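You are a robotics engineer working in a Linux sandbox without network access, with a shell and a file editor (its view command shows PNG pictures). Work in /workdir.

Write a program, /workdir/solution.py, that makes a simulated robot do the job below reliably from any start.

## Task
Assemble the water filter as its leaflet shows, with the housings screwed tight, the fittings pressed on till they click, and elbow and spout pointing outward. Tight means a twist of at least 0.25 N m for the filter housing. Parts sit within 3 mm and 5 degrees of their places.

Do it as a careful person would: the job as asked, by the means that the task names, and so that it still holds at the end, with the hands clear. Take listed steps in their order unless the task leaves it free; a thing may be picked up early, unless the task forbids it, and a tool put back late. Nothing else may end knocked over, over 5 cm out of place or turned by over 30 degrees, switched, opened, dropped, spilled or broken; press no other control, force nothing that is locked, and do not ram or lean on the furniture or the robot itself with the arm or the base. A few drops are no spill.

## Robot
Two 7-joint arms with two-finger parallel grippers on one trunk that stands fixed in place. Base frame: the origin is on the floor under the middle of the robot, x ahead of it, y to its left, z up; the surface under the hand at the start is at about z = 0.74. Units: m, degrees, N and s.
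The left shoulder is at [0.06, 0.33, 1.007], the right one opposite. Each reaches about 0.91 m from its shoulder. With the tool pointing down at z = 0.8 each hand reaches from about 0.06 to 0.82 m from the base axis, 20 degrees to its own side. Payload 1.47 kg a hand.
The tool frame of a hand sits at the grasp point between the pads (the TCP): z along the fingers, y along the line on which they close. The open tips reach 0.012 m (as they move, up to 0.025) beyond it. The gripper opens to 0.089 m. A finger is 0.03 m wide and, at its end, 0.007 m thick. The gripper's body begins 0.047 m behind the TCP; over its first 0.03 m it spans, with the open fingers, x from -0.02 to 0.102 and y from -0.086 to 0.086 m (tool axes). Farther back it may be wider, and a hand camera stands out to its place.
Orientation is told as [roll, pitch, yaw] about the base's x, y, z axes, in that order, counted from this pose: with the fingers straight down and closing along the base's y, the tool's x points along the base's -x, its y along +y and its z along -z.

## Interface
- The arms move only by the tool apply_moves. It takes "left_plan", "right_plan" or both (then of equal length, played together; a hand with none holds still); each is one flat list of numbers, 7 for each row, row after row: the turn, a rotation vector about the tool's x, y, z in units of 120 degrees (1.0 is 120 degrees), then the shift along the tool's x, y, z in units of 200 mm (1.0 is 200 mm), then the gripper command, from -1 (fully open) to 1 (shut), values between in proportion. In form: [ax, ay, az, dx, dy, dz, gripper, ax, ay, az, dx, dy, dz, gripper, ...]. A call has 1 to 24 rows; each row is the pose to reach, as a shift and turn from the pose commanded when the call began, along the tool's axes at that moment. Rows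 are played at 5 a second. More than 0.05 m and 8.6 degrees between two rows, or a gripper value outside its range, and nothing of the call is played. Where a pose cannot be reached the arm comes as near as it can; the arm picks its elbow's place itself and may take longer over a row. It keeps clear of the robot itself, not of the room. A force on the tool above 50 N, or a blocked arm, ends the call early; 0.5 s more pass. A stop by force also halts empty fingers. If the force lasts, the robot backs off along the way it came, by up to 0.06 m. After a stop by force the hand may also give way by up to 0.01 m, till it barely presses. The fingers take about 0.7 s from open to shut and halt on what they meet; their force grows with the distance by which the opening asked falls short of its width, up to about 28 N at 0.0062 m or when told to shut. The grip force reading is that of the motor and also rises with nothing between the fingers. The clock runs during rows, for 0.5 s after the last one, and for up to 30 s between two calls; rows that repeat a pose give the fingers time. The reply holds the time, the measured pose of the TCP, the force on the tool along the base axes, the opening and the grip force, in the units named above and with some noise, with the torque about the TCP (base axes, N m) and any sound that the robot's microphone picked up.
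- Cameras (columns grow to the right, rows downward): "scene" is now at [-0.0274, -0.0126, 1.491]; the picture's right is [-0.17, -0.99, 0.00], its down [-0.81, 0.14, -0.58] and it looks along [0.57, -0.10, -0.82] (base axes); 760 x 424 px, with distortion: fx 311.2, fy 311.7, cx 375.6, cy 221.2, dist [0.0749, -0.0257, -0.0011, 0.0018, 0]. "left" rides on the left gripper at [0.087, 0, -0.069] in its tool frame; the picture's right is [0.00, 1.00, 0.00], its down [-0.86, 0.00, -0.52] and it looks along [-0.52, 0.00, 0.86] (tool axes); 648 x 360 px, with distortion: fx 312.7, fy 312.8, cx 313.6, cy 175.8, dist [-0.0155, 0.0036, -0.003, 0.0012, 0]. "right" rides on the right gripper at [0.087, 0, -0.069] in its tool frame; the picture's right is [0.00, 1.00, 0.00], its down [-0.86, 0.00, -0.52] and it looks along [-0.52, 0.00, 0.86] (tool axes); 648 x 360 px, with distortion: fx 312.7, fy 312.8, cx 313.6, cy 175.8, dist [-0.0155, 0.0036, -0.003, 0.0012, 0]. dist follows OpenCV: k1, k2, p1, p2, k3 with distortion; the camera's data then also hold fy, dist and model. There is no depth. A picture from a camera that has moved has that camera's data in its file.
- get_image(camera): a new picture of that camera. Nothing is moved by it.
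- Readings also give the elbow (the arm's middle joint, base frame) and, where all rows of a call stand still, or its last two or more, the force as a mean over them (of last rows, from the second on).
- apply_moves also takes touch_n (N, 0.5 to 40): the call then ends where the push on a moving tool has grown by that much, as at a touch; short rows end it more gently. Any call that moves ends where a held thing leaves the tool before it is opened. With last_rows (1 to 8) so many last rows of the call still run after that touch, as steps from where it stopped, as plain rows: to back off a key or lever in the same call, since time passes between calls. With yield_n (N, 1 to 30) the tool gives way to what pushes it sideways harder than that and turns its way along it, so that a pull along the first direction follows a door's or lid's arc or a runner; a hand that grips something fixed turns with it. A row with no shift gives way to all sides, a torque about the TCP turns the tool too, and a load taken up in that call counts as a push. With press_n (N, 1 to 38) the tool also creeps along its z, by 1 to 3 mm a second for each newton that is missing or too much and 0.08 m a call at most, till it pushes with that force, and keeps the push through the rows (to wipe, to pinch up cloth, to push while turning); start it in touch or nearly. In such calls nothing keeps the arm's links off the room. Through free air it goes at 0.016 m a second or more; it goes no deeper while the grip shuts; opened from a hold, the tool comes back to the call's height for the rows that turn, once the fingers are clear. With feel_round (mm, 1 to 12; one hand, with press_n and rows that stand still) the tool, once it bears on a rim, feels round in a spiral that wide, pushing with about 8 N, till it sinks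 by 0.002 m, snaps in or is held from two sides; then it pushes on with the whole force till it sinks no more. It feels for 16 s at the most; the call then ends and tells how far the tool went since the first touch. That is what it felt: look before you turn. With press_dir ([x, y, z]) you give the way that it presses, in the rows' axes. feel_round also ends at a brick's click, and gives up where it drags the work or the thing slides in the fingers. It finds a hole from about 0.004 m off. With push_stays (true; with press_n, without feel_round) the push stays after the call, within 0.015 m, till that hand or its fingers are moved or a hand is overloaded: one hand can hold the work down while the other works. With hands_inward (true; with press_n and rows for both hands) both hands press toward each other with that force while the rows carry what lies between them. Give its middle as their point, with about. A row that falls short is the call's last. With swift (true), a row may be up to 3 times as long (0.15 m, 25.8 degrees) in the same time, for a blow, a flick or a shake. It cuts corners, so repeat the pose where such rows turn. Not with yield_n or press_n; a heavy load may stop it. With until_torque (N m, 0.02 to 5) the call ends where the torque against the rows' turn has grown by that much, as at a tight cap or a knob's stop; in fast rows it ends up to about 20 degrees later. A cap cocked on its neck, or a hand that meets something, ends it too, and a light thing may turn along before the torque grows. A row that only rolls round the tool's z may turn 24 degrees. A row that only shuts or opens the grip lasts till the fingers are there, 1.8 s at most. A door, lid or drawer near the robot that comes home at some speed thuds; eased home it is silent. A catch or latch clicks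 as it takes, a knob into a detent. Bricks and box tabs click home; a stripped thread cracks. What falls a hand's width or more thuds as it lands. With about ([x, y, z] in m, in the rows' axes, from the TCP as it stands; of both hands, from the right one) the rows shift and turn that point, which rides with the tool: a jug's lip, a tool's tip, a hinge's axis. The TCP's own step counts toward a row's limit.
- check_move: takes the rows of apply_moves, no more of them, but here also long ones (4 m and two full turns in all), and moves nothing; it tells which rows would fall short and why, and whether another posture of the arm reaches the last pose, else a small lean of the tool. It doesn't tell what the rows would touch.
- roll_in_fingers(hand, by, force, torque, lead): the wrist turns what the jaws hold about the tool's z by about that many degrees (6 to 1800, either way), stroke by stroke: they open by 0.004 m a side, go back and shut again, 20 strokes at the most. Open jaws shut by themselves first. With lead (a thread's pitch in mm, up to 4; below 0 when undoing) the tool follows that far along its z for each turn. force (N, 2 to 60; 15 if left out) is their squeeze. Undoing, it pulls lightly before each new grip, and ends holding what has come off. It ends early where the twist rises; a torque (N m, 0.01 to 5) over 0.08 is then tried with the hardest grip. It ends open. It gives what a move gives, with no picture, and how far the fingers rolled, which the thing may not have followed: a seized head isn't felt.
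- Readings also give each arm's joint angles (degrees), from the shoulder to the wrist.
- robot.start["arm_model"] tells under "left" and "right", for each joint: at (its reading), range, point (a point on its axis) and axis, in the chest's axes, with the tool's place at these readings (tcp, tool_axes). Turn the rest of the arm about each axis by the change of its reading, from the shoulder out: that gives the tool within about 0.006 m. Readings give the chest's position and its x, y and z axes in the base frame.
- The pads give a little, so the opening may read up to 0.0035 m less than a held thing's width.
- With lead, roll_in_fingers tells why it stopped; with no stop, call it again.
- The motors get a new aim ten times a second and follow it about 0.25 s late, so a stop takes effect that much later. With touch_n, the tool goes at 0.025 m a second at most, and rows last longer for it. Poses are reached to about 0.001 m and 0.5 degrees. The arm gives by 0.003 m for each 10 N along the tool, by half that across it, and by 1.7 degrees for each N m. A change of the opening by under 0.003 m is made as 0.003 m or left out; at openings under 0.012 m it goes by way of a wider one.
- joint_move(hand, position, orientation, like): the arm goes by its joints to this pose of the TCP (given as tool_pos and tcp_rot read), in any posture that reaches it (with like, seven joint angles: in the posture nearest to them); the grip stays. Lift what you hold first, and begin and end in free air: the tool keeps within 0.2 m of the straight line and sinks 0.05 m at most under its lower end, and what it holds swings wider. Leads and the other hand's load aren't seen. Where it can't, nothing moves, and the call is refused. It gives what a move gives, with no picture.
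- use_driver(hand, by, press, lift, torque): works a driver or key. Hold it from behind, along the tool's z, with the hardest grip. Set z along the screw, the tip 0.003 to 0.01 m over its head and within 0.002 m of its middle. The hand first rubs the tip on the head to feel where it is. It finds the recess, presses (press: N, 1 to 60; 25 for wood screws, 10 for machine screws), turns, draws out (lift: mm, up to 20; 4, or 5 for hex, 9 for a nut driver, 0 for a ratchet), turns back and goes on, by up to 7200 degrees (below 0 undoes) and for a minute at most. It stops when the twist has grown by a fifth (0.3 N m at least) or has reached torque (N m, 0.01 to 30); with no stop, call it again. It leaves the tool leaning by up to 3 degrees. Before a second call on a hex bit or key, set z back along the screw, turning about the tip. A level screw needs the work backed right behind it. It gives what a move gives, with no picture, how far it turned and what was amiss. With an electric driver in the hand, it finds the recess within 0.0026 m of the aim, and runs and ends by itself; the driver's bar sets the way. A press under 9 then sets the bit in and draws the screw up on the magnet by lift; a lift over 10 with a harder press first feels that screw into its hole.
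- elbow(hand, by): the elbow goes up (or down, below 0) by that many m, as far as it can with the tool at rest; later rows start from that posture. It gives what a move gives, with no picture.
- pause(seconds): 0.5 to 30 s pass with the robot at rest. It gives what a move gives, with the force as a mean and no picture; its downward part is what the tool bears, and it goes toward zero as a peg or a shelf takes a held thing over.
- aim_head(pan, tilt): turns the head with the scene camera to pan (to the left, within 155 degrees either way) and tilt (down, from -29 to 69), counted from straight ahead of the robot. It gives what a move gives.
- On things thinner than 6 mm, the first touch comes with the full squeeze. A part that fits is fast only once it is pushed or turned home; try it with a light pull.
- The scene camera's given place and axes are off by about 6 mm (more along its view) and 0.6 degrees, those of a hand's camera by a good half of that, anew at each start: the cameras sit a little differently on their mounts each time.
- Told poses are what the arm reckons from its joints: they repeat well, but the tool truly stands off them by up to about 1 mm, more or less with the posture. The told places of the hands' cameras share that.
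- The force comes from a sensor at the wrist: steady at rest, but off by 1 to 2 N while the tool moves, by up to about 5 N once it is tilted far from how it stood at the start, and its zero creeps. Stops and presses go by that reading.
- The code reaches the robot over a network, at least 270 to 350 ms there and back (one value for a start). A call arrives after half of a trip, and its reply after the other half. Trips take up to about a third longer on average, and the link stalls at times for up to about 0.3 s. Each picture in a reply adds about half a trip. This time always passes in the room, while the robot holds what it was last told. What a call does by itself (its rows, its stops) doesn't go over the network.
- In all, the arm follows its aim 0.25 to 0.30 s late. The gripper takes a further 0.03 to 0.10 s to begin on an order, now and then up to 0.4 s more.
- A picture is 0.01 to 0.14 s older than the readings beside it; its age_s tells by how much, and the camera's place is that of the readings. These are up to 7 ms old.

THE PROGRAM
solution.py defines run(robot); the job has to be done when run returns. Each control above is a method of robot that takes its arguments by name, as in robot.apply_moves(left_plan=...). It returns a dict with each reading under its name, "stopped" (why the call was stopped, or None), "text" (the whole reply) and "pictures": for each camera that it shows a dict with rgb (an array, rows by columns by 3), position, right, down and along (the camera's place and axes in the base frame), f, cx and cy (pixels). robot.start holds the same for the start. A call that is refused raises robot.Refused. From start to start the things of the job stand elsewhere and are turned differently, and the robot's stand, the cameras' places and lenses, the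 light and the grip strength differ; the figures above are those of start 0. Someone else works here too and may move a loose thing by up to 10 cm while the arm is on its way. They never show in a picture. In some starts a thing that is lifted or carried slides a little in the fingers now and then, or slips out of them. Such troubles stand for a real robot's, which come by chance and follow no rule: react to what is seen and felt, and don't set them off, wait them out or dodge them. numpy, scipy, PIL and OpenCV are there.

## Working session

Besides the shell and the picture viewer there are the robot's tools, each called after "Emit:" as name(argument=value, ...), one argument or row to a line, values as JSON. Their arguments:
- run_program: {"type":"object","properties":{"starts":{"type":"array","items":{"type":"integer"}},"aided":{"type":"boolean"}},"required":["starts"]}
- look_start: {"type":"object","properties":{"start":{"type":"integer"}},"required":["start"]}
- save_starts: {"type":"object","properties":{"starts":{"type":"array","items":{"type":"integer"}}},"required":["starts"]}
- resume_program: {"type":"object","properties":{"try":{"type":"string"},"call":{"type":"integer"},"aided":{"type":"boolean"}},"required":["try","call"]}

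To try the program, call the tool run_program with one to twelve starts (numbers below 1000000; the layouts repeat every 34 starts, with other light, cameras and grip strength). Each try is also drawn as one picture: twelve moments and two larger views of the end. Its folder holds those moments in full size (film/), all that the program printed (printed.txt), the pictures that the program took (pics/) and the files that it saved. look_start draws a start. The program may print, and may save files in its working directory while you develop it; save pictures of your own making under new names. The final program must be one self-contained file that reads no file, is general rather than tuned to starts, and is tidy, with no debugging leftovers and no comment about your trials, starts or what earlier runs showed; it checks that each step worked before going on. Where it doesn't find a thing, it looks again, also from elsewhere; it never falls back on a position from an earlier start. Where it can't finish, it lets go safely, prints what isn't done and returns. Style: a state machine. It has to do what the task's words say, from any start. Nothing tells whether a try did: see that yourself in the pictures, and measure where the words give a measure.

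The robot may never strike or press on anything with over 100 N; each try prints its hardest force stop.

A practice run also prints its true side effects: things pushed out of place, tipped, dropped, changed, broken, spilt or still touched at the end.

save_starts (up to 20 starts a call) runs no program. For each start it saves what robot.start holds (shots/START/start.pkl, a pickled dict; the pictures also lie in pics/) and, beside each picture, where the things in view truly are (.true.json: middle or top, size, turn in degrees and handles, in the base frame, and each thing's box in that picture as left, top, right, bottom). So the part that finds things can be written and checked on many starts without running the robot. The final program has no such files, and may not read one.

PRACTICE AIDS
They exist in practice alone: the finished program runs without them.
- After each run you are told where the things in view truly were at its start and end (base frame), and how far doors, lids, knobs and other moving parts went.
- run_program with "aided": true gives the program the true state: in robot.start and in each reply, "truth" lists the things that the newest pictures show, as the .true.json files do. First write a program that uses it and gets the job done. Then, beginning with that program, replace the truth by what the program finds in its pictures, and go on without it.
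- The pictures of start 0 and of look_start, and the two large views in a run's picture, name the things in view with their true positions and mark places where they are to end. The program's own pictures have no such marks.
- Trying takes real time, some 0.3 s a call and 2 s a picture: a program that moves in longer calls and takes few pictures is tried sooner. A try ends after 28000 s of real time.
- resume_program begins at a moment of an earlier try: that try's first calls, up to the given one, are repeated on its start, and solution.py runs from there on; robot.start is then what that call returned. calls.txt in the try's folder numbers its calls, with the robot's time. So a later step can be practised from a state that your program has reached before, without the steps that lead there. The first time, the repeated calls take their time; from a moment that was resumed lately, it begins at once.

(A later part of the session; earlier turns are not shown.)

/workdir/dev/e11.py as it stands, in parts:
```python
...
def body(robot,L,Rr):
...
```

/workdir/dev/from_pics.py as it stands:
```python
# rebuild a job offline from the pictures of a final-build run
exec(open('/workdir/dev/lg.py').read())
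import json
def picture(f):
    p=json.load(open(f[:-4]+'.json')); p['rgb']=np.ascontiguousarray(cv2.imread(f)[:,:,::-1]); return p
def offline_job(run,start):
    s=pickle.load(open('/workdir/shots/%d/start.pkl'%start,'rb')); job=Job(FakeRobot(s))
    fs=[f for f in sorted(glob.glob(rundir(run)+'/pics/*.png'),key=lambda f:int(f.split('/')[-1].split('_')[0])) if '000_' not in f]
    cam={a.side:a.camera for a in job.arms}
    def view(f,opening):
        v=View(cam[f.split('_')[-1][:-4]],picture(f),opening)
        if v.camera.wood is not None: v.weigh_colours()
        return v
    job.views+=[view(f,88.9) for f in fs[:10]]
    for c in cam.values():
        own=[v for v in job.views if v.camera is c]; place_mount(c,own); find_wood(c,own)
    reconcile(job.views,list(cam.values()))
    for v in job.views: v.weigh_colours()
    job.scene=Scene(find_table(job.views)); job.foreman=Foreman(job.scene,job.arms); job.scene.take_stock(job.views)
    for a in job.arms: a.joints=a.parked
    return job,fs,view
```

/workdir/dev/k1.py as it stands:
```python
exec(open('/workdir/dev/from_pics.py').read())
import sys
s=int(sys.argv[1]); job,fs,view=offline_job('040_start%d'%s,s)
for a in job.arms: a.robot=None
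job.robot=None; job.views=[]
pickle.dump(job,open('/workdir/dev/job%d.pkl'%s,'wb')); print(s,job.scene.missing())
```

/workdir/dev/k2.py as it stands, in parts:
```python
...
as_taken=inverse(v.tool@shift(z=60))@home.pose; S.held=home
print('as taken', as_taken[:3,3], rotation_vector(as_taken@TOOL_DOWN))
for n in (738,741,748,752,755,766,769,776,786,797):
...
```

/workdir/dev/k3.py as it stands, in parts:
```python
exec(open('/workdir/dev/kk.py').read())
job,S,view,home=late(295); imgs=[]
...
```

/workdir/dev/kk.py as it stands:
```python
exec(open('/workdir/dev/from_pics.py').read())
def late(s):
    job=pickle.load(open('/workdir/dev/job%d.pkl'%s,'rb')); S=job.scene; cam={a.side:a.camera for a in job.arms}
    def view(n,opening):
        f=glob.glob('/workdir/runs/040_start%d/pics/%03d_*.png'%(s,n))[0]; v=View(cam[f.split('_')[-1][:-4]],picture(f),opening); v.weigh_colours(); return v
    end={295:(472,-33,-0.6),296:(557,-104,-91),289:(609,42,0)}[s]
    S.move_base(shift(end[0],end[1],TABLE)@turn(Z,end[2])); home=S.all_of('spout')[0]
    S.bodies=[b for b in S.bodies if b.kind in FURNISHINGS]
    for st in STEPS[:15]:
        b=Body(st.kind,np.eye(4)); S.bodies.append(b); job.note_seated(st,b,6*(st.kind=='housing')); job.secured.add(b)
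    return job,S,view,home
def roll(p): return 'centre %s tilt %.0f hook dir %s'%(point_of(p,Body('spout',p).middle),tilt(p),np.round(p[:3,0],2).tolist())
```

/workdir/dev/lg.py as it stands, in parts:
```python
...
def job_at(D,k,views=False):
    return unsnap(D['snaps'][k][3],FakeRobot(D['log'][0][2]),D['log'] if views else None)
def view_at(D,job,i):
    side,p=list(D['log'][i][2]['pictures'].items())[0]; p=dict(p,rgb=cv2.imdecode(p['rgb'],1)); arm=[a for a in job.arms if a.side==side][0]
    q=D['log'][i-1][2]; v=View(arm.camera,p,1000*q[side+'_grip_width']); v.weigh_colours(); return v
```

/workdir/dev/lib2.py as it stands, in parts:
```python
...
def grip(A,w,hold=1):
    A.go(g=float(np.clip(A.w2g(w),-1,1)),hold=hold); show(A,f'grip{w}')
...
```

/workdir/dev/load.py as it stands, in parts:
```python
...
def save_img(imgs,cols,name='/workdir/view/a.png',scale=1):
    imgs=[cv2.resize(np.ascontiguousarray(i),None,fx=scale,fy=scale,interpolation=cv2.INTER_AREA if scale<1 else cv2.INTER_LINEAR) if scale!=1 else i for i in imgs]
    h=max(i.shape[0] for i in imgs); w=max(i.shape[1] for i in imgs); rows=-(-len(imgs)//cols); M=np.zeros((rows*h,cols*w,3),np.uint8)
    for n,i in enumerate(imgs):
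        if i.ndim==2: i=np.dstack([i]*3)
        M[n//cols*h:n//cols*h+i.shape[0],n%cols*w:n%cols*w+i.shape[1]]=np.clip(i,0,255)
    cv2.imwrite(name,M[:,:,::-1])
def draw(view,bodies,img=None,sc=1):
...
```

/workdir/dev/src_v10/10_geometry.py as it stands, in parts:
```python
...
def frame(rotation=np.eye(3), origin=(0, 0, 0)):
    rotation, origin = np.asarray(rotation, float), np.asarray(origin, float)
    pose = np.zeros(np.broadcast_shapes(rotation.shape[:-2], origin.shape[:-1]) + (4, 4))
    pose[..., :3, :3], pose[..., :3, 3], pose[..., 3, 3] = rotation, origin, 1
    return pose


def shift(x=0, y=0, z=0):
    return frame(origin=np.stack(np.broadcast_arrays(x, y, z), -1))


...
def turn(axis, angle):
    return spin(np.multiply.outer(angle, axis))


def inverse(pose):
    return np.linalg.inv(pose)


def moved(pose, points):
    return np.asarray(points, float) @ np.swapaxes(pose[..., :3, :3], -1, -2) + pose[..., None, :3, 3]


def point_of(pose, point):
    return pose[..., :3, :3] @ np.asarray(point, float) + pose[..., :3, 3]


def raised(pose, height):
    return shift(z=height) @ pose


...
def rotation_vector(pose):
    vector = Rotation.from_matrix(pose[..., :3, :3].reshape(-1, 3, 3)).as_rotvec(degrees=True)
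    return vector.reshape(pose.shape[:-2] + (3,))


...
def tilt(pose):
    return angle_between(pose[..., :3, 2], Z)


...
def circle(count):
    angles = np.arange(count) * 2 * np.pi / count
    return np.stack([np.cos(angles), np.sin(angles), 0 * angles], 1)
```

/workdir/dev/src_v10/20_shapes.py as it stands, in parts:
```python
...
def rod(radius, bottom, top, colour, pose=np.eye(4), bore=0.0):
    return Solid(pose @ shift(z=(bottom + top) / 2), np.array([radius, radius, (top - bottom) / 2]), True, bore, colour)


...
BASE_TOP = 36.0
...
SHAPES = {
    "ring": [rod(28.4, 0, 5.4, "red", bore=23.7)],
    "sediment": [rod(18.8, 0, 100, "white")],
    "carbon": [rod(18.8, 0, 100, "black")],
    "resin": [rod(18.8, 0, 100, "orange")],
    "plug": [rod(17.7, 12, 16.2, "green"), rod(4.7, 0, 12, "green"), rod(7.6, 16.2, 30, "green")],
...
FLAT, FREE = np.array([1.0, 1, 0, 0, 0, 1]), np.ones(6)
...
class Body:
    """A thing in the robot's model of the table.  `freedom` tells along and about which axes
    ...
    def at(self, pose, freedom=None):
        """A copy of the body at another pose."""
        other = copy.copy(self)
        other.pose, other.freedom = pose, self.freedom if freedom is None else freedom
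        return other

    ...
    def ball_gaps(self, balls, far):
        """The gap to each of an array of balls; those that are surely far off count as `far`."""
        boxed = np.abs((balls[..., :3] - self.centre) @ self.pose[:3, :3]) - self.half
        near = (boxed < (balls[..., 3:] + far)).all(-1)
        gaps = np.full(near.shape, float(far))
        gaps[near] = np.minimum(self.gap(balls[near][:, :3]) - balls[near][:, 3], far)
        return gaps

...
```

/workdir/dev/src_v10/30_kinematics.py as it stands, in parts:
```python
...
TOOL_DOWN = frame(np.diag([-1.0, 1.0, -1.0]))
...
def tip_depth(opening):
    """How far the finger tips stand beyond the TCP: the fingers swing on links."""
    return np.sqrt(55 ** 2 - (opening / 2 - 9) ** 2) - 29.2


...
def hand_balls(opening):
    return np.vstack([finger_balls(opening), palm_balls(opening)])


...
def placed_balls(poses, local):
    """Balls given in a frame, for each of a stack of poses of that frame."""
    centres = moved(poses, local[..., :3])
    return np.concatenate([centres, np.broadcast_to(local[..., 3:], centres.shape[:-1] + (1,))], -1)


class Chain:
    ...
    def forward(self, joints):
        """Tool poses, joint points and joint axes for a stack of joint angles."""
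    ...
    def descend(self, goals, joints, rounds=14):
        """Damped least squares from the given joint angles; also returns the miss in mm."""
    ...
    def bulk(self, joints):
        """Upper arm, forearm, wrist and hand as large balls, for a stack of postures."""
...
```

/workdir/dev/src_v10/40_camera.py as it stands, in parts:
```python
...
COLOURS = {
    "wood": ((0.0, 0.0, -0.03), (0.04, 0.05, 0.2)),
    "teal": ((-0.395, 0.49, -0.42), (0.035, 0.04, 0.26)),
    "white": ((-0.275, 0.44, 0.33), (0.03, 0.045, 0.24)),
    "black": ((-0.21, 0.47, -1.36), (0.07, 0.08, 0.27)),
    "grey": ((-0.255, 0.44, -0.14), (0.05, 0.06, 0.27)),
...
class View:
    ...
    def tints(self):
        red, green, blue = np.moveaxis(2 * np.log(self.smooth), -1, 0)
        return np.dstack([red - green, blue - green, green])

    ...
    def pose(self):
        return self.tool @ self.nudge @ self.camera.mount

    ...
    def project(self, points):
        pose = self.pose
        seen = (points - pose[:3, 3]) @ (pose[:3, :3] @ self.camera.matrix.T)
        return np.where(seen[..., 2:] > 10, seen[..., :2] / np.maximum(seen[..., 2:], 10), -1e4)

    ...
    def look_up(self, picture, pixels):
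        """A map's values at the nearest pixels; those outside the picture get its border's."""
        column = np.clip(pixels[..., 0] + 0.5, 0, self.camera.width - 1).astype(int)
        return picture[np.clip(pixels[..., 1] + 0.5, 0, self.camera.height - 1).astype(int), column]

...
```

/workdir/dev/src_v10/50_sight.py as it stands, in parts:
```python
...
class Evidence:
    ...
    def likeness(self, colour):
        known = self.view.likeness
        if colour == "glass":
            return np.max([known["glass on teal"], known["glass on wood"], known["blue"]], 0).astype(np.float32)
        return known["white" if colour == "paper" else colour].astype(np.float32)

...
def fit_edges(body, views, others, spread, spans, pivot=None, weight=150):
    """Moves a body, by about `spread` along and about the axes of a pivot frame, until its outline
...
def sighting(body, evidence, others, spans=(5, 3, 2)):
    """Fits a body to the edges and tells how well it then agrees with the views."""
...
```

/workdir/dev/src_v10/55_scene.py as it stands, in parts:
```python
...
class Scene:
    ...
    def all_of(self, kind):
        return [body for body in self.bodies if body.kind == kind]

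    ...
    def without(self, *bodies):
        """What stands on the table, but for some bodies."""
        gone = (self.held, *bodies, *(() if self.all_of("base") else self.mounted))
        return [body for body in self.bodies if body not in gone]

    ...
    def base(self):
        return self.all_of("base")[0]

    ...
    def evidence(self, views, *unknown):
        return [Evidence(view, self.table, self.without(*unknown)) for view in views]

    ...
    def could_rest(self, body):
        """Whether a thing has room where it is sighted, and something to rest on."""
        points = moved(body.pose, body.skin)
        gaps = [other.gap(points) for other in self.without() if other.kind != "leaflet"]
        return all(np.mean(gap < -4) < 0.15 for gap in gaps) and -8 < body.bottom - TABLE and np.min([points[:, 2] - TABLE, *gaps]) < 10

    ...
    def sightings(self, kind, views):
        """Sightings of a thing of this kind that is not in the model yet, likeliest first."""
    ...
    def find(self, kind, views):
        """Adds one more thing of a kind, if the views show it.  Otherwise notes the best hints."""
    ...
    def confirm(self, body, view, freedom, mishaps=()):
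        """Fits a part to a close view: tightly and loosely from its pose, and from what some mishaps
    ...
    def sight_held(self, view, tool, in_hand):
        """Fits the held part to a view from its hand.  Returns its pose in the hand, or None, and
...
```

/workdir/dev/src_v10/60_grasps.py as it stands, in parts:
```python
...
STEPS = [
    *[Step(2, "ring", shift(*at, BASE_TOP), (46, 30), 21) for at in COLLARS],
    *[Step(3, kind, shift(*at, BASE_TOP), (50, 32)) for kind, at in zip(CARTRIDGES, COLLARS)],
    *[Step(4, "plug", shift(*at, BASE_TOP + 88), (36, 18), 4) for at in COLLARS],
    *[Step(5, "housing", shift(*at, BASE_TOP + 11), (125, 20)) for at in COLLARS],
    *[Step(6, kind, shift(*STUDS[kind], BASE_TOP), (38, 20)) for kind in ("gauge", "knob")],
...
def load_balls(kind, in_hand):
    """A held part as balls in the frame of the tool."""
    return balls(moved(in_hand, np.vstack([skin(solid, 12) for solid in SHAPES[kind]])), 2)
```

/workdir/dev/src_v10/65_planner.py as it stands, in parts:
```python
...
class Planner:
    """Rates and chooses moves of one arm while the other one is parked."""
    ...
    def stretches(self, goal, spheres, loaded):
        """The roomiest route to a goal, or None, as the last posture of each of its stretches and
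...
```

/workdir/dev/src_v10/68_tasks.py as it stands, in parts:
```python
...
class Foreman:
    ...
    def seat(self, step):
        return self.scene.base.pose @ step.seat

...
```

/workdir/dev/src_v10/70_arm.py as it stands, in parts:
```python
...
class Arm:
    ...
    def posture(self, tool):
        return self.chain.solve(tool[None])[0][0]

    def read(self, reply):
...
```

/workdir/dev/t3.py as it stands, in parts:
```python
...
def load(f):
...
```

View /workdir/view/a.png

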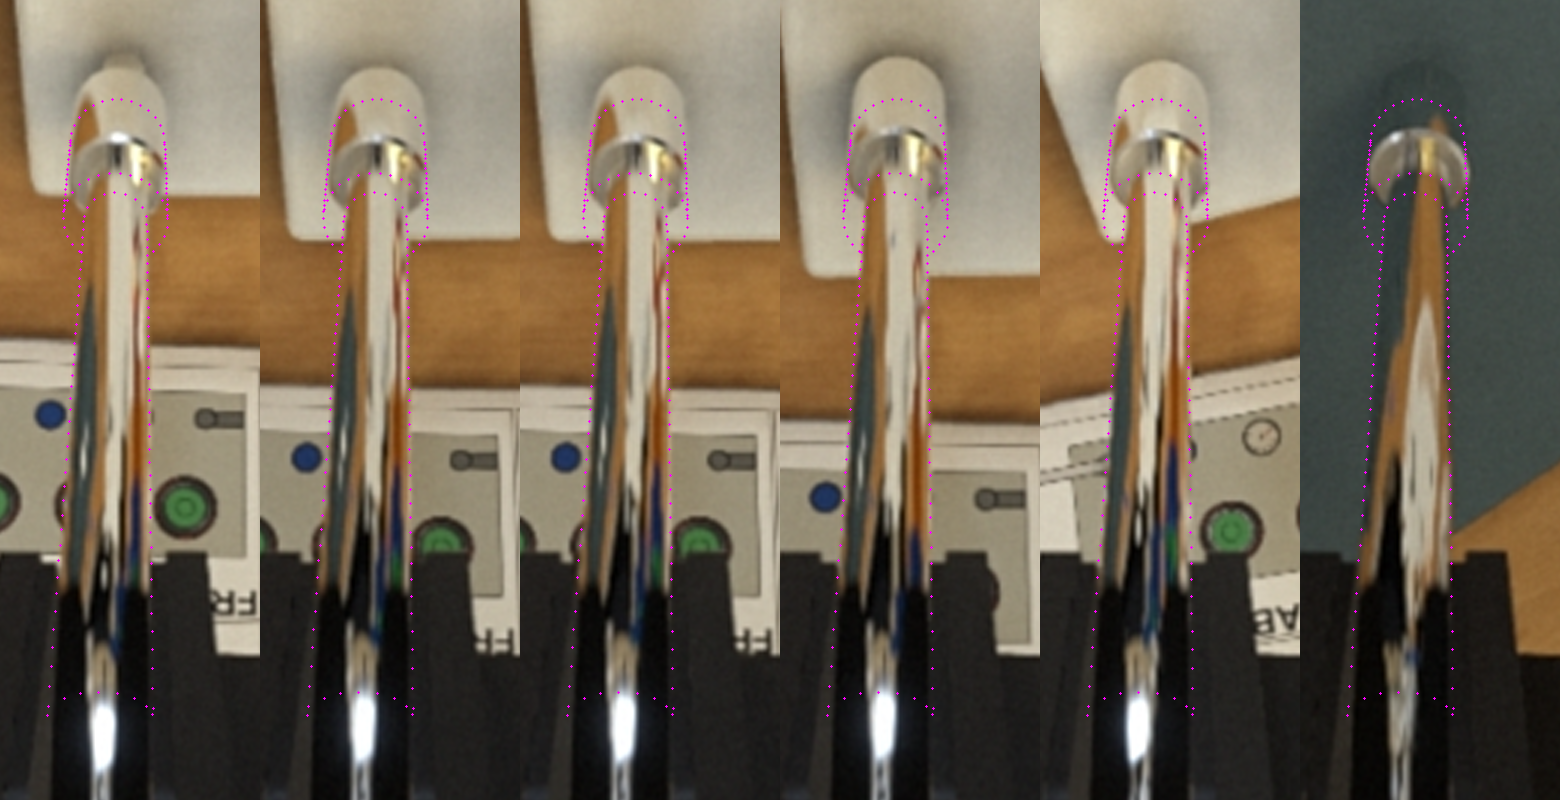

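```bash
cd /workdir; export OMP_NUM_THREADS=1 OPENBLAS_NUM_THREADS=1; (python dev/k1.py 289; cat > dev/k4.py <<'E'
exec(open('/workdir/dev/kk.py').read())
job,S,view,home=late(289); imgs=[]
for st in STEPS[9:]:
    if st in job.seated and (st.stage>5 or st is STEPS[9]): b=job.seated.pop(st); S.bodies.remove(b); S.mounted.pop(b)
print([(s.kind,s.seat[0,3]) for s in job.seated])
V=[view(528,76),view(534,76)]
print(S.find('housing',V)); h=S.all_of('housing')[-1]; print(S.confirm(h,V[1],FLAT),h.centre,tilt(h.pose))
T=V[1].tool@shift(z=60); A=inverse(T)@h.pose; print('as taken',A[:3,3],np.round(A[:3,2],2),'pick',T[:3,3],180-tilt(T)); S.held=h
for n in (543,548):
    w=view(n,56); p,sl=S.sight_held(w,w.tool,A); print(n,sl,p[:3,3],rotation_vector(p@inverse(A)),'rim on base',point_of(inverse(S.base.pose)@w.tool,p[:3,3]),'tool',w.tool[:3,3],180-tilt(w.tool))
    imgs.append(draw(w,[h.at(w.tool@A)],sc=1.3))
w=view(520,56); print('right over spot',w.tool[:3,3]); w=view(510,76); print('right pick',w.tool[:3,3])
imgs+=[draw(v,[h],sc=1.3) for v in V]
save_img(imgs,2)
E
python dev/k4.py) > /tmp/k4.txt 2>&1 &
cat > dev/k5.py <<'E'
exec(open('/workdir/dev/kk.py').read())
job,S,view,home=late(295); imgs=[]
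A=frame(origin=(37.6,0,137.4))@turn(Y,15)@TOOL_DOWN
sp=SHAPES['spout']
for name,sol in (('plain',sp),('collar3',sp[:2]+[sp[1]]*2),('short',[rod(6,30,75,'chrome'),sp[1]]),('rim',sp[:2]+[rod(10,29.9,30,'clear')]*4)):
  print(name)
  for n in (738,741,748,755,769,797):
    w=view(n,12); grip=w.tool@shift(z=tip_depth(12)-8); out=[]
    for sw in (-5,0,5):
      for dz in (0,8,16,24):
        b=Body('spout',shift(z=-dz)@grip@turn(Y,sw)@inverse(grip)@w.tool@A,sol)
        s=fit_edges(b,[w],[],(2.5,0.8,3,1,2,1),(7,4,2),grip,12); p=inverse(w.tool)@b.pose
        out.append((s,point_of(inverse(A),p[:3,3]),rotation_vector(p@inverse(A))[1]))
    out.sort(key=lambda o:-o[0]); print('  ',n,' | '.join('%.2f x%.0f z%.0f sw%.1f'%(s,p[0],p[2],r) for s,p,r in out[:5]))
E
time python dev/k5.py; wait; cat /tmp/k4.txt
```

```text
plain
   738 0.59 x-0 z-14 sw0.4 | 0.51 x8 z-14 sw-3.7 | 0.50 x8 z-22 sw-4.0 | 0.49 x-4 z-8 sw2.9 | 0.49 x-7 z-0 sw3.9
   741 0.58 x-0 z-14 sw0.8 | 0.53 x-4 z-7 sw3.1 | 0.52 x4 z-23 sw-0.7 | 0.50 x16 z-14 sw-6.0 | 0.49 x-6 z-1 sw3.6
   748 0.59 x-0 z-14 sw0.9 | 0.52 x-7 z-1 sw3.6 | 0.52 x-5 z-14 sw3.4 | 0.52 x14 z-14 sw-5.4 | 0.51 x11 z-8 sw-4.5
   755 0.59 x-3 z-15 sw3.0 | 0.56 x13 z-14 sw-4.8 | 0.56 x-2 z-15 sw1.3 | 0.51 x-8 z-1 sw4.2 | 0.51 x-6 z-7 sw3.8
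   769 0.59 x-4 z-14 sw3.2 | 0.56 x-2 z-14 sw1.2 | 0.54 x-5 z-8 sw3.3 | 0.54 x2 z-22 sw-0.0 | 0.53 x7 z-1 sw-3.5
   797 0.55 x-2 z-15 sw1.0 | 0.54 x-4 z-14 sw3.1 | 0.52 x13 z-15 sw-5.4 | 0.50 x15 z-23 sw-5.8 | 0.48 x10 z-7 sw-4.2
collar3
   738 0.69 x-0 z-15 sw0.2 | 0.66 x4 z-24 sw-0.9 | 0.60 x-3 z-9 sw0.9 | 0.58 x-4 z-8 sw2.7 | 0.56 x6 z-24 sw-3.5
   741 0.72 x0 z-16 sw0.3 | 0.70 x3 z-23 sw-0.4 | 0.62 x-3 z-8 sw2.7 | 0.62 x6 z-24 sw-3.0 | 0.58 x-3 z-15 sw2.8
   748 0.71 x0 z-16 sw0.3 | 0.70 x3 z-23 sw-0.3 | 0.61 x7 z-24 sw-3.2 | 0.59 x-4 z-8 sw2.8 | 0.58 x-3 z-9 sw1.0
   755 0.74 x-3 z-15 sw2.8 | 0.72 x-2 z-16 sw1.1 | 0.67 x1 z-23 sw0.5 | 0.67 x-6 z-8 sw3.5 | 0.62 x-5 z-9 sw1.8
   769 0.74 x-2 z-16 sw2.3 | 0.73 x-1 z-16 sw0.7 | 0.65 x-4 z-10 sw1.4 | 0.62 x2 z-23 sw0.1 | 0.62 x-5 z-8 sw3.3
   797 0.62 x-1 z-17 sw0.5 | 0.56 x-4 z-10 sw1.4 | 0.55 x-3 z-15 sw2.7 | 0.55 x2 z-23 sw-0.1 | 0.52 x-7 z-8 sw3.8
short
   738 0.63 x0 z-16 sw-0.0 | 0.57 x3 z-23 sw-0.9 | 0.54 x-3 z-9 sw0.9 | 0.50 x8 z-0 sw-3.7 | 0.49 x5 z-17 sw-3.2
   741 0.64 x0 z-16 sw0.2 | 0.56 x4 z-23 sw-0.5 | 0.54 x-4 z-8 sw2.7 | 0.49 x13 z-7 sw-5.5 | 0.49 x3 z-8 sw-0.6
   748 0.64 x0 z-16 sw0.2 | 0.59 x3 z-23 sw-0.4 | 0.55 x-3 z-9 sw1.1 | 0.53 x10 z0 sw-4.4 | 0.52 x-4 z-8 sw2.8
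   755 0.67 x-3 z-15 sw2.7 | 0.67 x-2 z-16 sw1.1 | 0.61 x-6 z-8 sw3.5 | 0.57 x-5 z-9 sw1.8 | 0.52 x-4 z-23 sw3.5
   769 0.66 x-1 z-16 sw0.7 | 0.62 x-3 z-15 sw2.6 | 0.54 x-5 z-8 sw3.1 | 0.54 x-4 z-9 sw1.5 | 0.52 x3 z-23 sw-0.2
   797 0.52 x7 z-1 sw-3.7 | 0.51 x10 z-8 sw-4.6 | 0.51 x-1 z-16 sw0.6 | 0.48 x5 z-0 sw-1.9 | 0.45 x12 z-16 sw-5.0
rim
   738 0.70 x9 z-24 sw-4.4 | 0.69 x0 z-15 sw0.1 | 0.69 x7 z-24 sw-2.3 | 0.68 x-6 z-8 sw3.5 | 0.68 x-3 z-10 sw0.9
   741 0.71 x0 z-16 sw0.3 | 0.71 x-6 z-8 sw3.7 | 0.69 x-2 z-15 sw2.7 | 0.69 x4 z-23 sw-0.7 | 0.68 x-3 z-10 sw1.2
   748 0.74 x0 z-16 sw0.3 | 0.71 x4 z-23 sw-0.7 | 0.71 x-6 z-8 sw3.8 | 0.68 x-2 z-15 sw2.5 | 0.67 x-4 z-10 sw1.3
   755 0.63 x-2 z-15 sw2.9 | 0.62 x1 z-17 sw0.2 | 0.60 x5 z-24 sw-1.0 | 0.58 x-6 z-8 sw3.6 | 0.57 x7 z-25 sw-3.2
   769 0.76 x6 z-24 sw-1.2 | 0.74 x-1 z-16 sw0.6 | 0.73 x-4 z-10 sw1.6 | 0.73 x-3 z-15 sw2.7 | 0.71 x-7 z-8 sw4.1
   797 0.77 x-1 z-16 sw0.8 | 0.75 x-3 z-15 sw2.9 | 0.72 x-7 z-8 sw3.9 | 0.71 x-5 z-10 sw1.6 | 0.68 x5 z-24 sw-2.7
289 ['resin', 'housing']
[('ring', np.float64(-87.0)), ('ring', np.float64(0.0)), ('ring', np.float64(87.0)), ('sediment', np.float64(-87.0)), ('carbon', np.float64(0.0)), ('resin', np.float64(87.0)), ('plug', np.float64(-87.0)), ('plug', np.float64(0.0)), ('plug', np.float64(87.0)), ('housing', np.float64(0.0)), ('housing', np.float64(87.0))]
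True
True [510.  219.9 768.6] 90.81693349367507
as taken [ 52.8  -1.  106.7] [-0.5  0.  -0.9] pick [509.5 276.7 777.7] 59.69918608580036
543 False [ 52.2  -0.6 106.7] [-0.1 -0.4  0.1] rim on base [-85.3  31.6 172.1] tool [ 519.1   66.7 1030.6] 30.09325558588594
548 False [ 52.4  -0.5 106.6] [-0.1 -0.3  0.1] rim on base [-86.2  33.5  65.8] tool [519.5  67.9 924.3] 30.168991891488616
right over spot [509.9 255.6 828.6]
right pick [781.9 -62.6 835. ]
real	0m13.214s
user	0m12.798s
sys	0m0.160s
```

View /workdir/view/a.png

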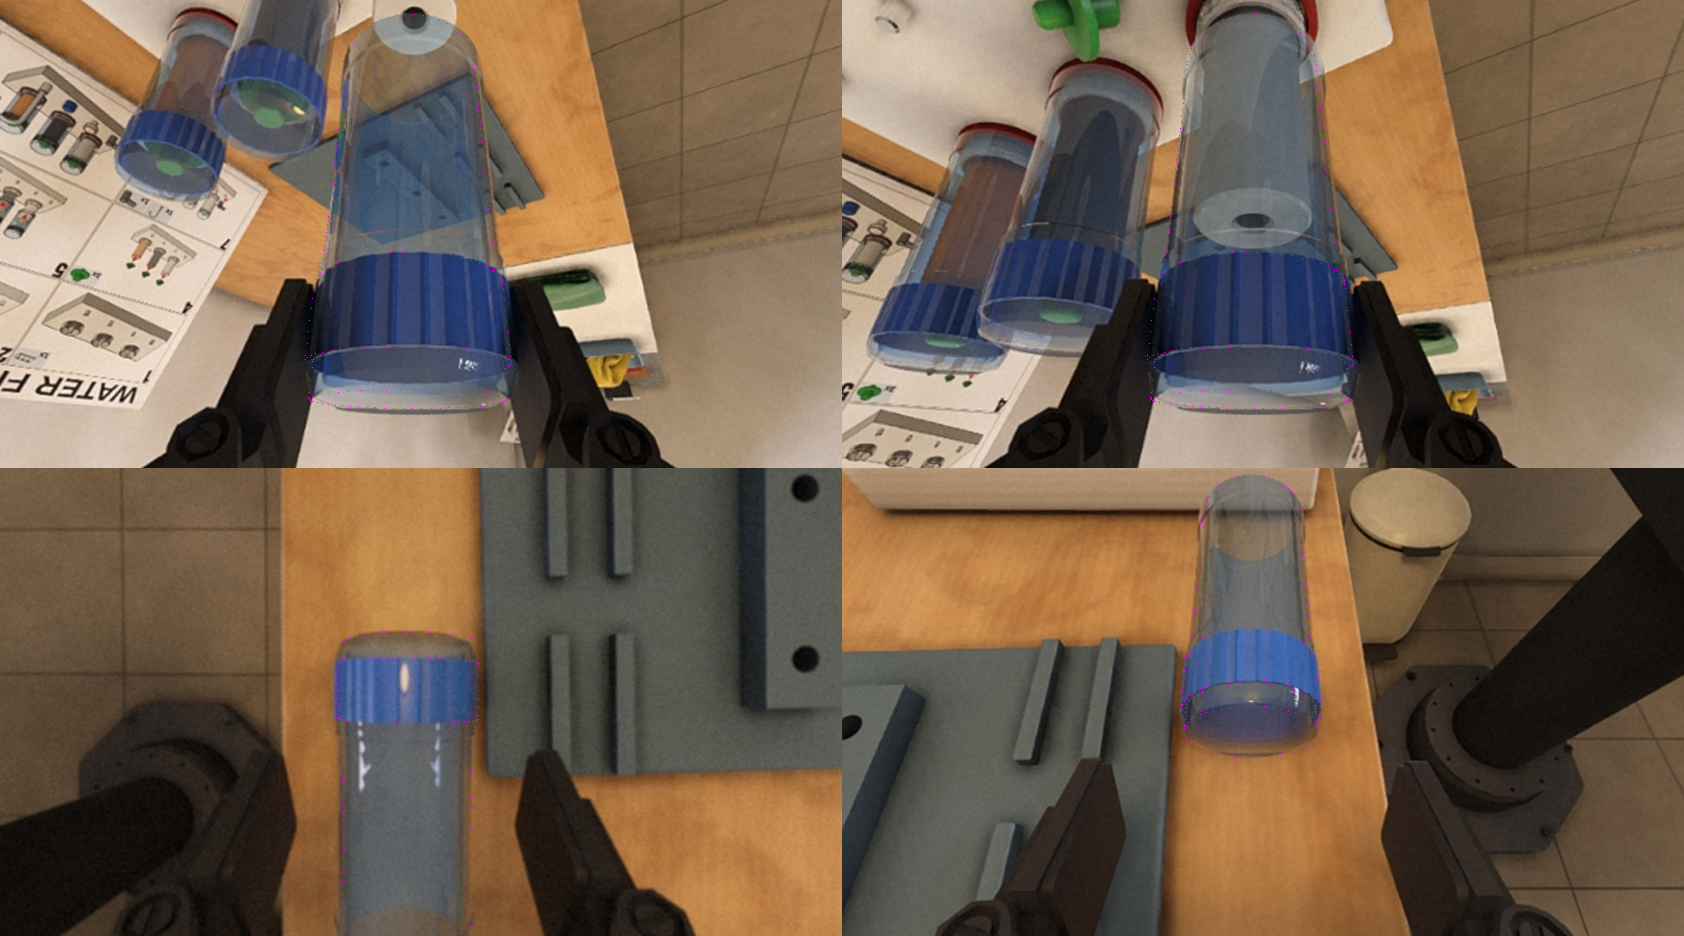

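```bash
cd /workdir; export OMP_NUM_THREADS=1 OPENBLAS_NUM_THREADS=1; cat > dev/k6.py <<'E'
exec(open('/workdir/dev/kk.py').read())
job,S,view,home=late(289); imgs=[]
for st in STEPS[9:]:
    if st in job.seated and (st.stage>5 or st is STEPS[9]): b=job.seated.pop(st); S.bodies.remove(b); S.mounted.pop(b)
plug=job.seated[STEPS[6]]; cart=job.seated[STEPS[3]]; L,R=job.arms
def route(arm,a,b,spheres,loaded):
    arm.joints=a; arm.other.joints=arm.other.parked; P=Planner(S,arm); st=P.stretches(b,spheres,loaded); q=a
    for room in (35,20,8,1):
        if P.route(b,spheres,room,loaded) is not None: break
    print('  room',room)
    for j,narrow in st:
        way=np.linspace(q,j,60); T=arm.chain.forward(way)[0]; g=plug.ball_gaps(placed_balls(T,spheres),200).min(1); gc=cart.ball_gaps(placed_balls(T,spheres),200).min(1); gl=plug.ball_gaps(arm.chain.bulk(way),200).min(1)
        print('   to',T[-1,:3,3],'narrow',narrow,'dq %.0f'%np.abs(j-q).max(),'plug gap %.0f at %d, cartridge %.0f, links %.0f'%(g.min(),g.argmin(),gc.min(),gl.min())); q=j
A=frame(origin=(52.3,-.6,106.7))@turn(Y,30)@TOOL_DOWN
w=view(534,76); T=raised(w.tool@shift(z=60),45); T2=view(543,56).tool; print(tilt(T2@A))
print('left carry'); route(L,L.chain.descend(T[None],L.posture(w.tool)[None])[0][0],L.posture(T2),np.vstack([hand_balls(56),load_balls('housing',A)]),True)
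print('left reach'); route(L,L.parked,L.posture(w.tool),hand_balls(76),False)
w=view(510,76); T=raised(w.tool@shift(z=60),45); T2=view(520,56).tool
h=Body('housing',shift(779,-62,768)@turn(Z,0)@turn(Y,90)@shift(z=-62)); B=inverse(w.tool@shift(z=60))@h.pose; print(B[:3,3],np.round(B[:3,2],2))
print('right carry'); route(R,R.chain.descend(T[None],R.posture(w.tool)[None])[0][0],R.posture(T2),np.vstack([hand_balls(56),load_balls('housing',B)]),True)
print('right park'); route(R,R.posture(view(528,65).tool),R.parked,hand_balls(65),False)
print('left park'); route(L,L.posture(view(505,68).tool),L.parked,hand_balls(68),False)
E
time python dev/k6.py; grep -n "def bulk" -A22 src/30_kinematics.py; grep -n "def hand_balls" -B22 -A14 src/30_kinematics.py
```

```text
0.11612412434984462
left carry
  room 20
   to [ 519.1   66.7 1140.6] narrow False dq 88 plug gap 22 at 44, cartridge 23, links -7
   to [ 520.4   66.  1040. ] narrow False dq 18 plug gap 25 at 59, cartridge 43, links 58
   to [ 519.1   66.7 1030.6] narrow True dq 2 plug gap 16 at 59, cartridge 34, links 48
left reach
  room 35
   to [510.1 328.5 807.9] narrow False dq 248 plug gap 200 at 0, cartridge 200, links 138
[-89.2  -7.8 -33.9] [0.9 0.1 0.5]
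right carry
  room 35
   to [ 543.1   19.1 1092.3] narrow False dq 54 plug gap 130 at 29, cartridge 132, links 124
   to [541.8 287.4 843.6] narrow False dq 54 plug gap 39 at 37, cartridge 42, links 70
   to [509.9 255.6 828.6] narrow False dq 20 plug gap 55 at 59, cartridge 55, links 36
right park
  room 35
   to [ 366.2 -186.  1098. ] narrow False dq 82 plug gap 28 at 3, cartridge 30, links 9
   to [ 270. -370. 1130.] narrow False dq 86 plug gap 200 at 0, cartridge 200, links 200
left park
  room 35
   to [ 270.  370. 1130.] narrow False dq 58 plug gap 143 at 0, cartridge 159, links 98
138:    def bulk(self, joints):
139-        """Upper arm, forearm, wrist and hand as large balls, for a stack of postures."""
140-        tools, points, axes = self.forward(joints)
141-        shoulder, elbow, wrist = points[:, 0], points[:, 3], points[:, 5]
142-        bend = wrist + axes[:, 4] * np.sum((elbow - wrist) * axes[:, 4], 1)[:, None] * 0.7
143-        motor, flange = wrist + 42 * np.sign(self.shoulder[1]) * axes[:, 5], point_of(tools, (0, 0, -247))
144-        runs = [(shoulder, elbow, 4, 68), (elbow, bend, 3, 62), (bend, wrist, 5, 56), (motor - 110 * axes[:, 4], motor, 2, 50),
145-                (wrist, flange, 2, 58), (flange, point_of(tools, (30, 0, -20)), 3, 95)]
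146-        return np.stack([np.c_[a + (b - a) * share, np.full(len(a), radius)]
147-                         for a, b, count, radius in runs for share in np.linspace(0, 1, count + 1)[1:]], 1)
148-
149-
150-def looking_at(target, distance, azimuth, lean):
151-    """The tool pose whose camera looks at a point, leaning from the vertical toward an azimuth."""
152-    tool = turn(Z, azimuth) @ turn(Y, 31.13 - np.asarray(lean)) @ TOOL_DOWN
153-    camera = tool @ CAMERA_IN_TOOL
154-    return frame(origin=np.asarray(target) - point_of(camera, (0, 0, distance))) @ tool
27-                        balls(grid(across[::2] * 0.75, [inner + 5], tip - np.array([23, 31, 39])), 5)])
28-    return np.vstack([finger, finger * (1, -1, 1, 1)])
29-
30-
31-def palm_balls(opening):
32-    """The rest of the hand, with a margin: finger links, body, camera and wrist."""
33-    inner, tip = opening / 2, tip_depth(opening)
34-    links = np.vstack([balls(grid([-6, 6], [inner + 9], [tip - 48]), 9),
35-                       balls([(0, inner + 16, tip - 58), (0, inner + 25, tip - 68),
36-                              (0, inner + 32, tip - 80), (0, inner / 2 + 38, -88)], 10)])
37-    return np.vstack([links, links * (1, -1, 1, 1),
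38-                      balls(grid([-12, 0, 12], np.linspace(-42, 42, 7), [-57]), 10),
39-                      balls(grid([0], [-27, 0, 27], [-80]), 25),
40-                      balls(grid([0], [-18, 18], [-108]), 32),
41-                      balls(grid([0], [-8, 8], [-140]), 38),
42-                      balls(grid([0], [0], [-170, -200, -230]), 40),
43-                      balls(grid([-46], [-8, 8], [-94, -108]), 14),
44-                      balls(grid([93], [-10, 10], [-82]), 20),
45-                      balls([(70, 0, -100), (48, 0, -114)], 16)]) + (0, 0, 0, 3)
46-
47-
48-@functools.cache
49:def hand_balls(opening):
50-    return np.vstack([finger_balls(opening), palm_balls(opening)])
51-
52-
53-def finger_body(tool, opening):
54-    """The fingers as they stand in their own camera's way, drawn a little too large."""
55-    tip = tip_depth(opening)
56-    return Body("fingers", tool, [slab(33, thick, tip - back, tip - front, "black", shift(y=side * (opening + thick) / 2))
57-                                  for thick, back, front in ((9, 17, -1.5), (12, 38, 15), (21, 75, 37)) for side in (-1, 1)])
58-
59-
60-def placed_balls(poses, local):
61-    """Balls given in a frame, for each of a stack of poses of that frame."""
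62-    centres = moved(poses, local[..., :3])
63-    return np.concatenate([centres, np.broadcast_to(local[..., 3:], centres.shape[:-1] + (1,))], -1)
real	0m10.342s
user	0m10.246s
sys	0m0.116s
```

```bash
cd /workdir; export OMP_NUM_THREADS=1 OPENBLAS_NUM_THREADS=1; grep -n "^COLOURS" -A16 src/40_camera.py; cat > dev/k7.py <<'E'
exec(open('/workdir/dev/lg.py').read())
imgs=[]
for d in sorted(glob.glob('/workdir/runs/02[57]_start*')):
    try: D=pickle.load(open(d+'/dev.pkl','rb'))
    except Exception as e: continue
    out=[]
    for k,s in enumerate(D['snaps'][:-1]):
        if s[0]!='straddle' or D['snaps'][k+1][0]!='stroke': continue
        job=job_at(D,k+1); i=[i for i in range(s[2],D['snaps'][k+1][2]) if D['log'][i][0]=='get_image'][0]; v=view_at(D,job,i)
        st=job.screwing.step; seat=job.scene.base.pose@shift(*st.seat[:2,3],BASE_TOP+88)
        P=v.project(moved(seat,np.vstack([circle(12)*5+30*Z,circle(24)*12+16*Z])))
        t=v.look_up(v.tints()-v.camera.wood,P); g=-t[:,1]-COLOURS['teal'][0][1]*0
        raw=v.look_up(v.tints(),P)
        lk=v.look_up(np.float32(v.likeness['green'])-v.likeliest,P)
        out.append('%.2f/%.2f(%.1f)'%(np.median(-raw[:12,:2].max(1)),np.median(-raw[12:,:2].max(1)),np.median(lk)))
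        if len(imgs)<24:
            c=P.mean(0).astype(int); im=np.pad(v.rgb,((60,60),(60,60),(0,0)))[c[1]:c[1]+120,c[0]:c[0]+120].copy()
            for u in P-c+60: cv2.circle(im,(int(u[0]),int(u[1])),0,(255,0,255),-1)
            imgs.append(im)
    print(d[14:],*out,flush=True)
save_img(imgs,8,scale=1.5)
E
timeout 300 python dev/k7.py > /tmp/k7.txt 2>&1 &
cat > dev/k8.py <<'E'
exec(open('/workdir/dev/kk.py').read())
for s,ns,close in ((296,((869,0),(872,0),(875,0)),880),(295,((828,32),(831,32),(834,32)),838)):
    job,S,view,home=late(s); V=[view(*n) for n in ns]; ev=S.evidence(V); known=S.without()
    fs=list(S.sightings('spout',V))
    for f in fs: print('sup %.2f match %.2f merit %.2f'%(f.support,f.match,f.merit),roll(f.body.pose),S.could_rest(f.body))
    for f in sorted(fs[1:],key=lambda f:-f.merit)[:4]:
        r=sorted((sighting(f.body.at(f.body.pose@turn(Z,a),FREE),ev,known) for a in range(0,360,20)),key=lambda o:-o.merit)
        for g in r[:2]: print('     rolled sup %.2f match %.2f merit %.2f'%(g.support,g.match,g.merit),roll(g.body.pose),'bottom %.1f'%g.body.bottom)
E
time python dev/k8.py; wait; cat /tmp/k7.txt
```

```text
8:COLOURS = {
9-    "wood": ((0.0, 0.0, -0.03), (0.04, 0.05, 0.2)),
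10-    "teal": ((-0.395, 0.49, -0.42), (0.035, 0.04, 0.26)),
11-    "white": ((-0.275, 0.44, 0.33), (0.03, 0.045, 0.24)),
12-    "black": ((-0.21, 0.47, -1.36), (0.07, 0.08, 0.27)),
13-    "grey": ((-0.255, 0.44, -0.14), (0.05, 0.06, 0.27)),
14-    "orange": ((0.29, -0.52, -0.43), (0.09, 0.12, 0.32)),
15-    "red": ((0.79, 0.36, -1.0), (0.16, 0.08, 0.3)),
16-    "green": ((-1.02, -0.32, -0.08), (0.15, 0.11, 0.24)),
17-    "blue": ((-0.59, 0.95, -0.45), (0.17, 0.13, 0.34)),
18-    "glass on teal": ((-0.47, 0.65, -0.36), (0.06, 0.06, 0.22)),
19-    "glass on wood": ((-0.33, 0.49, -0.23), (0.09, 0.11, 0.17)),
20-}
21-BLUISH, BOARD_LIKE = np.array([-0.66, 0.75, 0]), ("teal", "grey", "glass on teal")
22-
23-# Edges of a finger that stand out against the table, counted from the middle of its tip's inner edge.
24-FINGER_EDGES = np.array([[(15.3, 7.2, -17.8), (15.3, 7.2, -5.3)], [(15.3, 6.2, -3.8), (15.3, 3.2, -3.8)],
sup 0.18 match -0.02 merit 0.02 centre [ 516.7 -449.6  836.2] tilt 2 hook dir [0.39, 0.92, 0.02] True
sup 0.32 match 0.36 merit 0.07 centre [ 511.7 -352.6  780.5] tilt 70 hook dir [0.73, 0.48, -0.5] True
sup 0.28 match 0.17 merit 0.06 centre [ 481.8 -318.5  758.2] tilt 92 hook dir [-0.13, -0.99, -0.07] True
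sup 0.36 match 0.31 merit 0.10 centre [ 832.7 -311.4  832.7] tilt 40 hook dir [0.23, 0.92, 0.31] True
sup 0.31 match 0.22 merit 0.06 centre [ 492.5 -349.6  763.3] tilt 90 hook dir [-0.98, 0.18, 0.03] True
sup 0.45 match 0.38 merit 0.12 centre [ 495.1 -349.3  760.5] tilt 88 hook dir [-0.99, 0.14, 0.04] True
     rolled sup 0.32 match 0.17 merit 0.06 centre [ 505.  -351.4  782.9] tilt 89 hook dir [-0.69, 0.1, 0.72] bottom 747.9
     rolled sup 0.31 match 0.19 merit 0.06 centre [ 493.5 -351.   761.9] tilt 88 hook dir [-0.99, 0.14, 0.04] bottom 747.7
     rolled sup 0.36 match 0.36 merit 0.08 centre [ 817.  -310.1  818.2] tilt 40 hook dir [-0.27, 0.96, -0.1] bottom 747.6
     rolled sup 0.35 match 0.30 merit 0.08 centre [ 835.  -312.5  831.1] tilt 40 hook dir [0.28, 0.92, 0.28] bottom 748.3
     rolled sup 0.37 match 0.45 merit 0.10 centre [ 484.6 -355.9  768.7] tilt 68 hook dir [-0.09, 0.38, -0.92] bottom 742.5
     rolled sup 0.35 match 0.43 merit 0.09 centre [ 491.1 -352.5  769.1] tilt 66 hook dir [0.12, 0.47, -0.88] bottom 745.5
     rolled sup 0.32 match 0.22 merit 0.07 centre [ 492.4 -349.6  763.6] tilt 91 hook dir [-0.98, 0.18, 0.04] bottom 753.2
     rolled sup 0.33 match 0.19 merit 0.07 centre [ 500.2 -352.9  788. ] tilt 89 hook dir [-0.69, 0.1, 0.72] bottom 753.0
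sup 0.20 match -0.02 merit 0.03 centre [ 487.8 -352.   836.2] tilt 1 hook dir [-0.37, 0.93, 0.01] True
sup 0.39 match 0.39 merit 0.10 centre [ 593.1 -294.7  770.9] tilt 62 hook dir [0.63, 0.02, -0.78] True
sup 0.31 match 0.33 merit 0.07 centre [ 593.8 -292.9  768.7] tilt 67 hook dir [0.7, 0.19, -0.69] True
sup 0.28 match -0.02 merit 0.04 centre [ 490.7 -344.   830.2] tilt 12 hook dir [-0.0, 1.0, -0.1] True
sup 0.30 match 0.18 merit 0.06 centre [ 588.8 -275.3  807.9] tilt 66 hook dir [0.53, 0.71, 0.46] True
sup 0.27 match 0.10 merit 0.05 centre [ 375.6 -180.6  773.6] tilt 68 hook dir [-0.56, 0.34, -0.75] True
     rolled sup 0.45 match 0.48 merit 0.13 centre [ 585.4 -305.3  768.4] tilt 61 hook dir [0.4, -0.29, -0.87] bottom 746.0
     rolled sup 0.41 match 0.42 merit 0.11 centre [ 579.  -309.9  768. ] tilt 61 hook dir [0.21, -0.45, -0.87] bottom 745.8
     rolled sup 0.40 match 0.36 merit 0.09 centre [ 580.9 -307.7  762. ] tilt 65 hook dir [0.31, -0.29, -0.91] bottom 737.9
     rolled sup 0.37 match 0.36 merit 0.09 centre [ 588.5 -301.3  764.9] tilt 65 hook dir [0.52, -0.08, -0.85] bottom 742.9
     rolled sup 0.43 match 0.36 merit 0.11 centre [ 580.9 -307.2  762.4] tilt 65 hook dir [0.3, -0.29, -0.91] bottom 738.0
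     rolled sup 0.37 match 0.38 merit 0.09 centre [ 587.3 -302.8  764.6] tilt 65 hook dir [0.48, -0.13, -0.87] bottom 742.2
     rolled sup 0.28 match 0.10 merit 0.05 centre [ 375.7 -180.8  773.7] tilt 68 hook dir [-0.56, 0.34, -0.75] bottom 753.8
     rolled sup 0.25 match 0.03 merit 0.04 centre [ 418.7 -189.   775.1] tilt 69 hook dir [0.74, 0.19, -0.65] bottom 755.7
025_start103 0.25/0.02(-5.0) 0.24/0.02(-6.5) 0.23/0.05(-9.9)
025_start104 -0.13/-0.19(-13.4) -0.02/-0.03(-13.6) -0.01/-0.01(-13.9)
025_start105 0.27/0.10(-6.8) 0.24/0.09(-7.4) 0.28/0.11(-6.6)
025_start108 0.10/-0.08(-6.6) 0.28/0.09(-7.2) 0.10/-0.11(-7.3)
025_start113 0.15/-0.02(-9.4) 0.09/-0.04(-11.8) 0.16/0.01(-6.3)
025_start80 0.33/0.09(-10.5) 0.25/0.06(-9.8) 0.26/0.09(-6.2)
025_start81 0.20/0.03(-10.3) 0.25/0.12(-6.4) 0.23/0.11(-6.3)
025_start82 0.14/-0.02(-11.0) 0.14/-0.01(-9.6) 0.13/-0.03(-9.8)
025_start83 0.24/0.07(-8.5) 0.24/0.07(-9.3) 0.29/0.13(-5.5)
025_start84 0.34/0.11(-6.0) 0.18/-0.07(-8.8) 0.26/0.06(-9.0)
025_start87 0.06/-0.06(-7.8) 0.07/-0.10(-11.1) 0.09/-0.05(-8.6)
025_start88 0.26/0.06(-5.8) 0.28/0.07(-8.4) 0.27/0.06(-7.1)
027_start100 0.17/-0.02(-10.2) 0.16/-0.03(-9.0) 0.18/0.02(-8.2)
027_start101 0.31/0.09(-9.8) 0.32/0.11(-6.4) 0.28/0.07(-9.7)
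027_start102 0.28/0.11(-8.1) 0.28/0.10(-8.7) 0.26/0.10(-6.6)
027_start106 0.18/0.04(-7.8) 0.22/0.05(-8.7) 0.20/0.07(-7.3)
027_start107 0.26/0.06(-7.9) 0.32/0.14(-5.4) 0.32/0.15(-4.3)
027_start109 0.21/0.06(-12.0) 0.22/0.06(-10.9) 0.23/0.04(-9.3)
027_start90 0.26/0.12(-7.5) 0.26/0.10(-8.7) 0.27/0.13(-6.7)
027_start92 0.25/0.06(-6.4) 0.27/0.08(-6.6) 0.27/0.10(-5.7)
027_start93 0.26/0.09(-6.4) 0.26/0.11(-8.0) 0.27/0.09(-8.0)
027_start96 0.29/0.11(-7.0) 0.27/0.06(-9.5) 0.30/0.11(-7.8)
027_start97 0.19/0.05(-6.7) 0.25/0.07(-7.6) 0.21/0.07(-6.8)
027_start98 0.19/0.04(-10.9) 0.24/0.10(-6.8) 0.20/0.05(-7.1)
real	0m24.046s
user	0m36.530s
sys	0m1.454s
```

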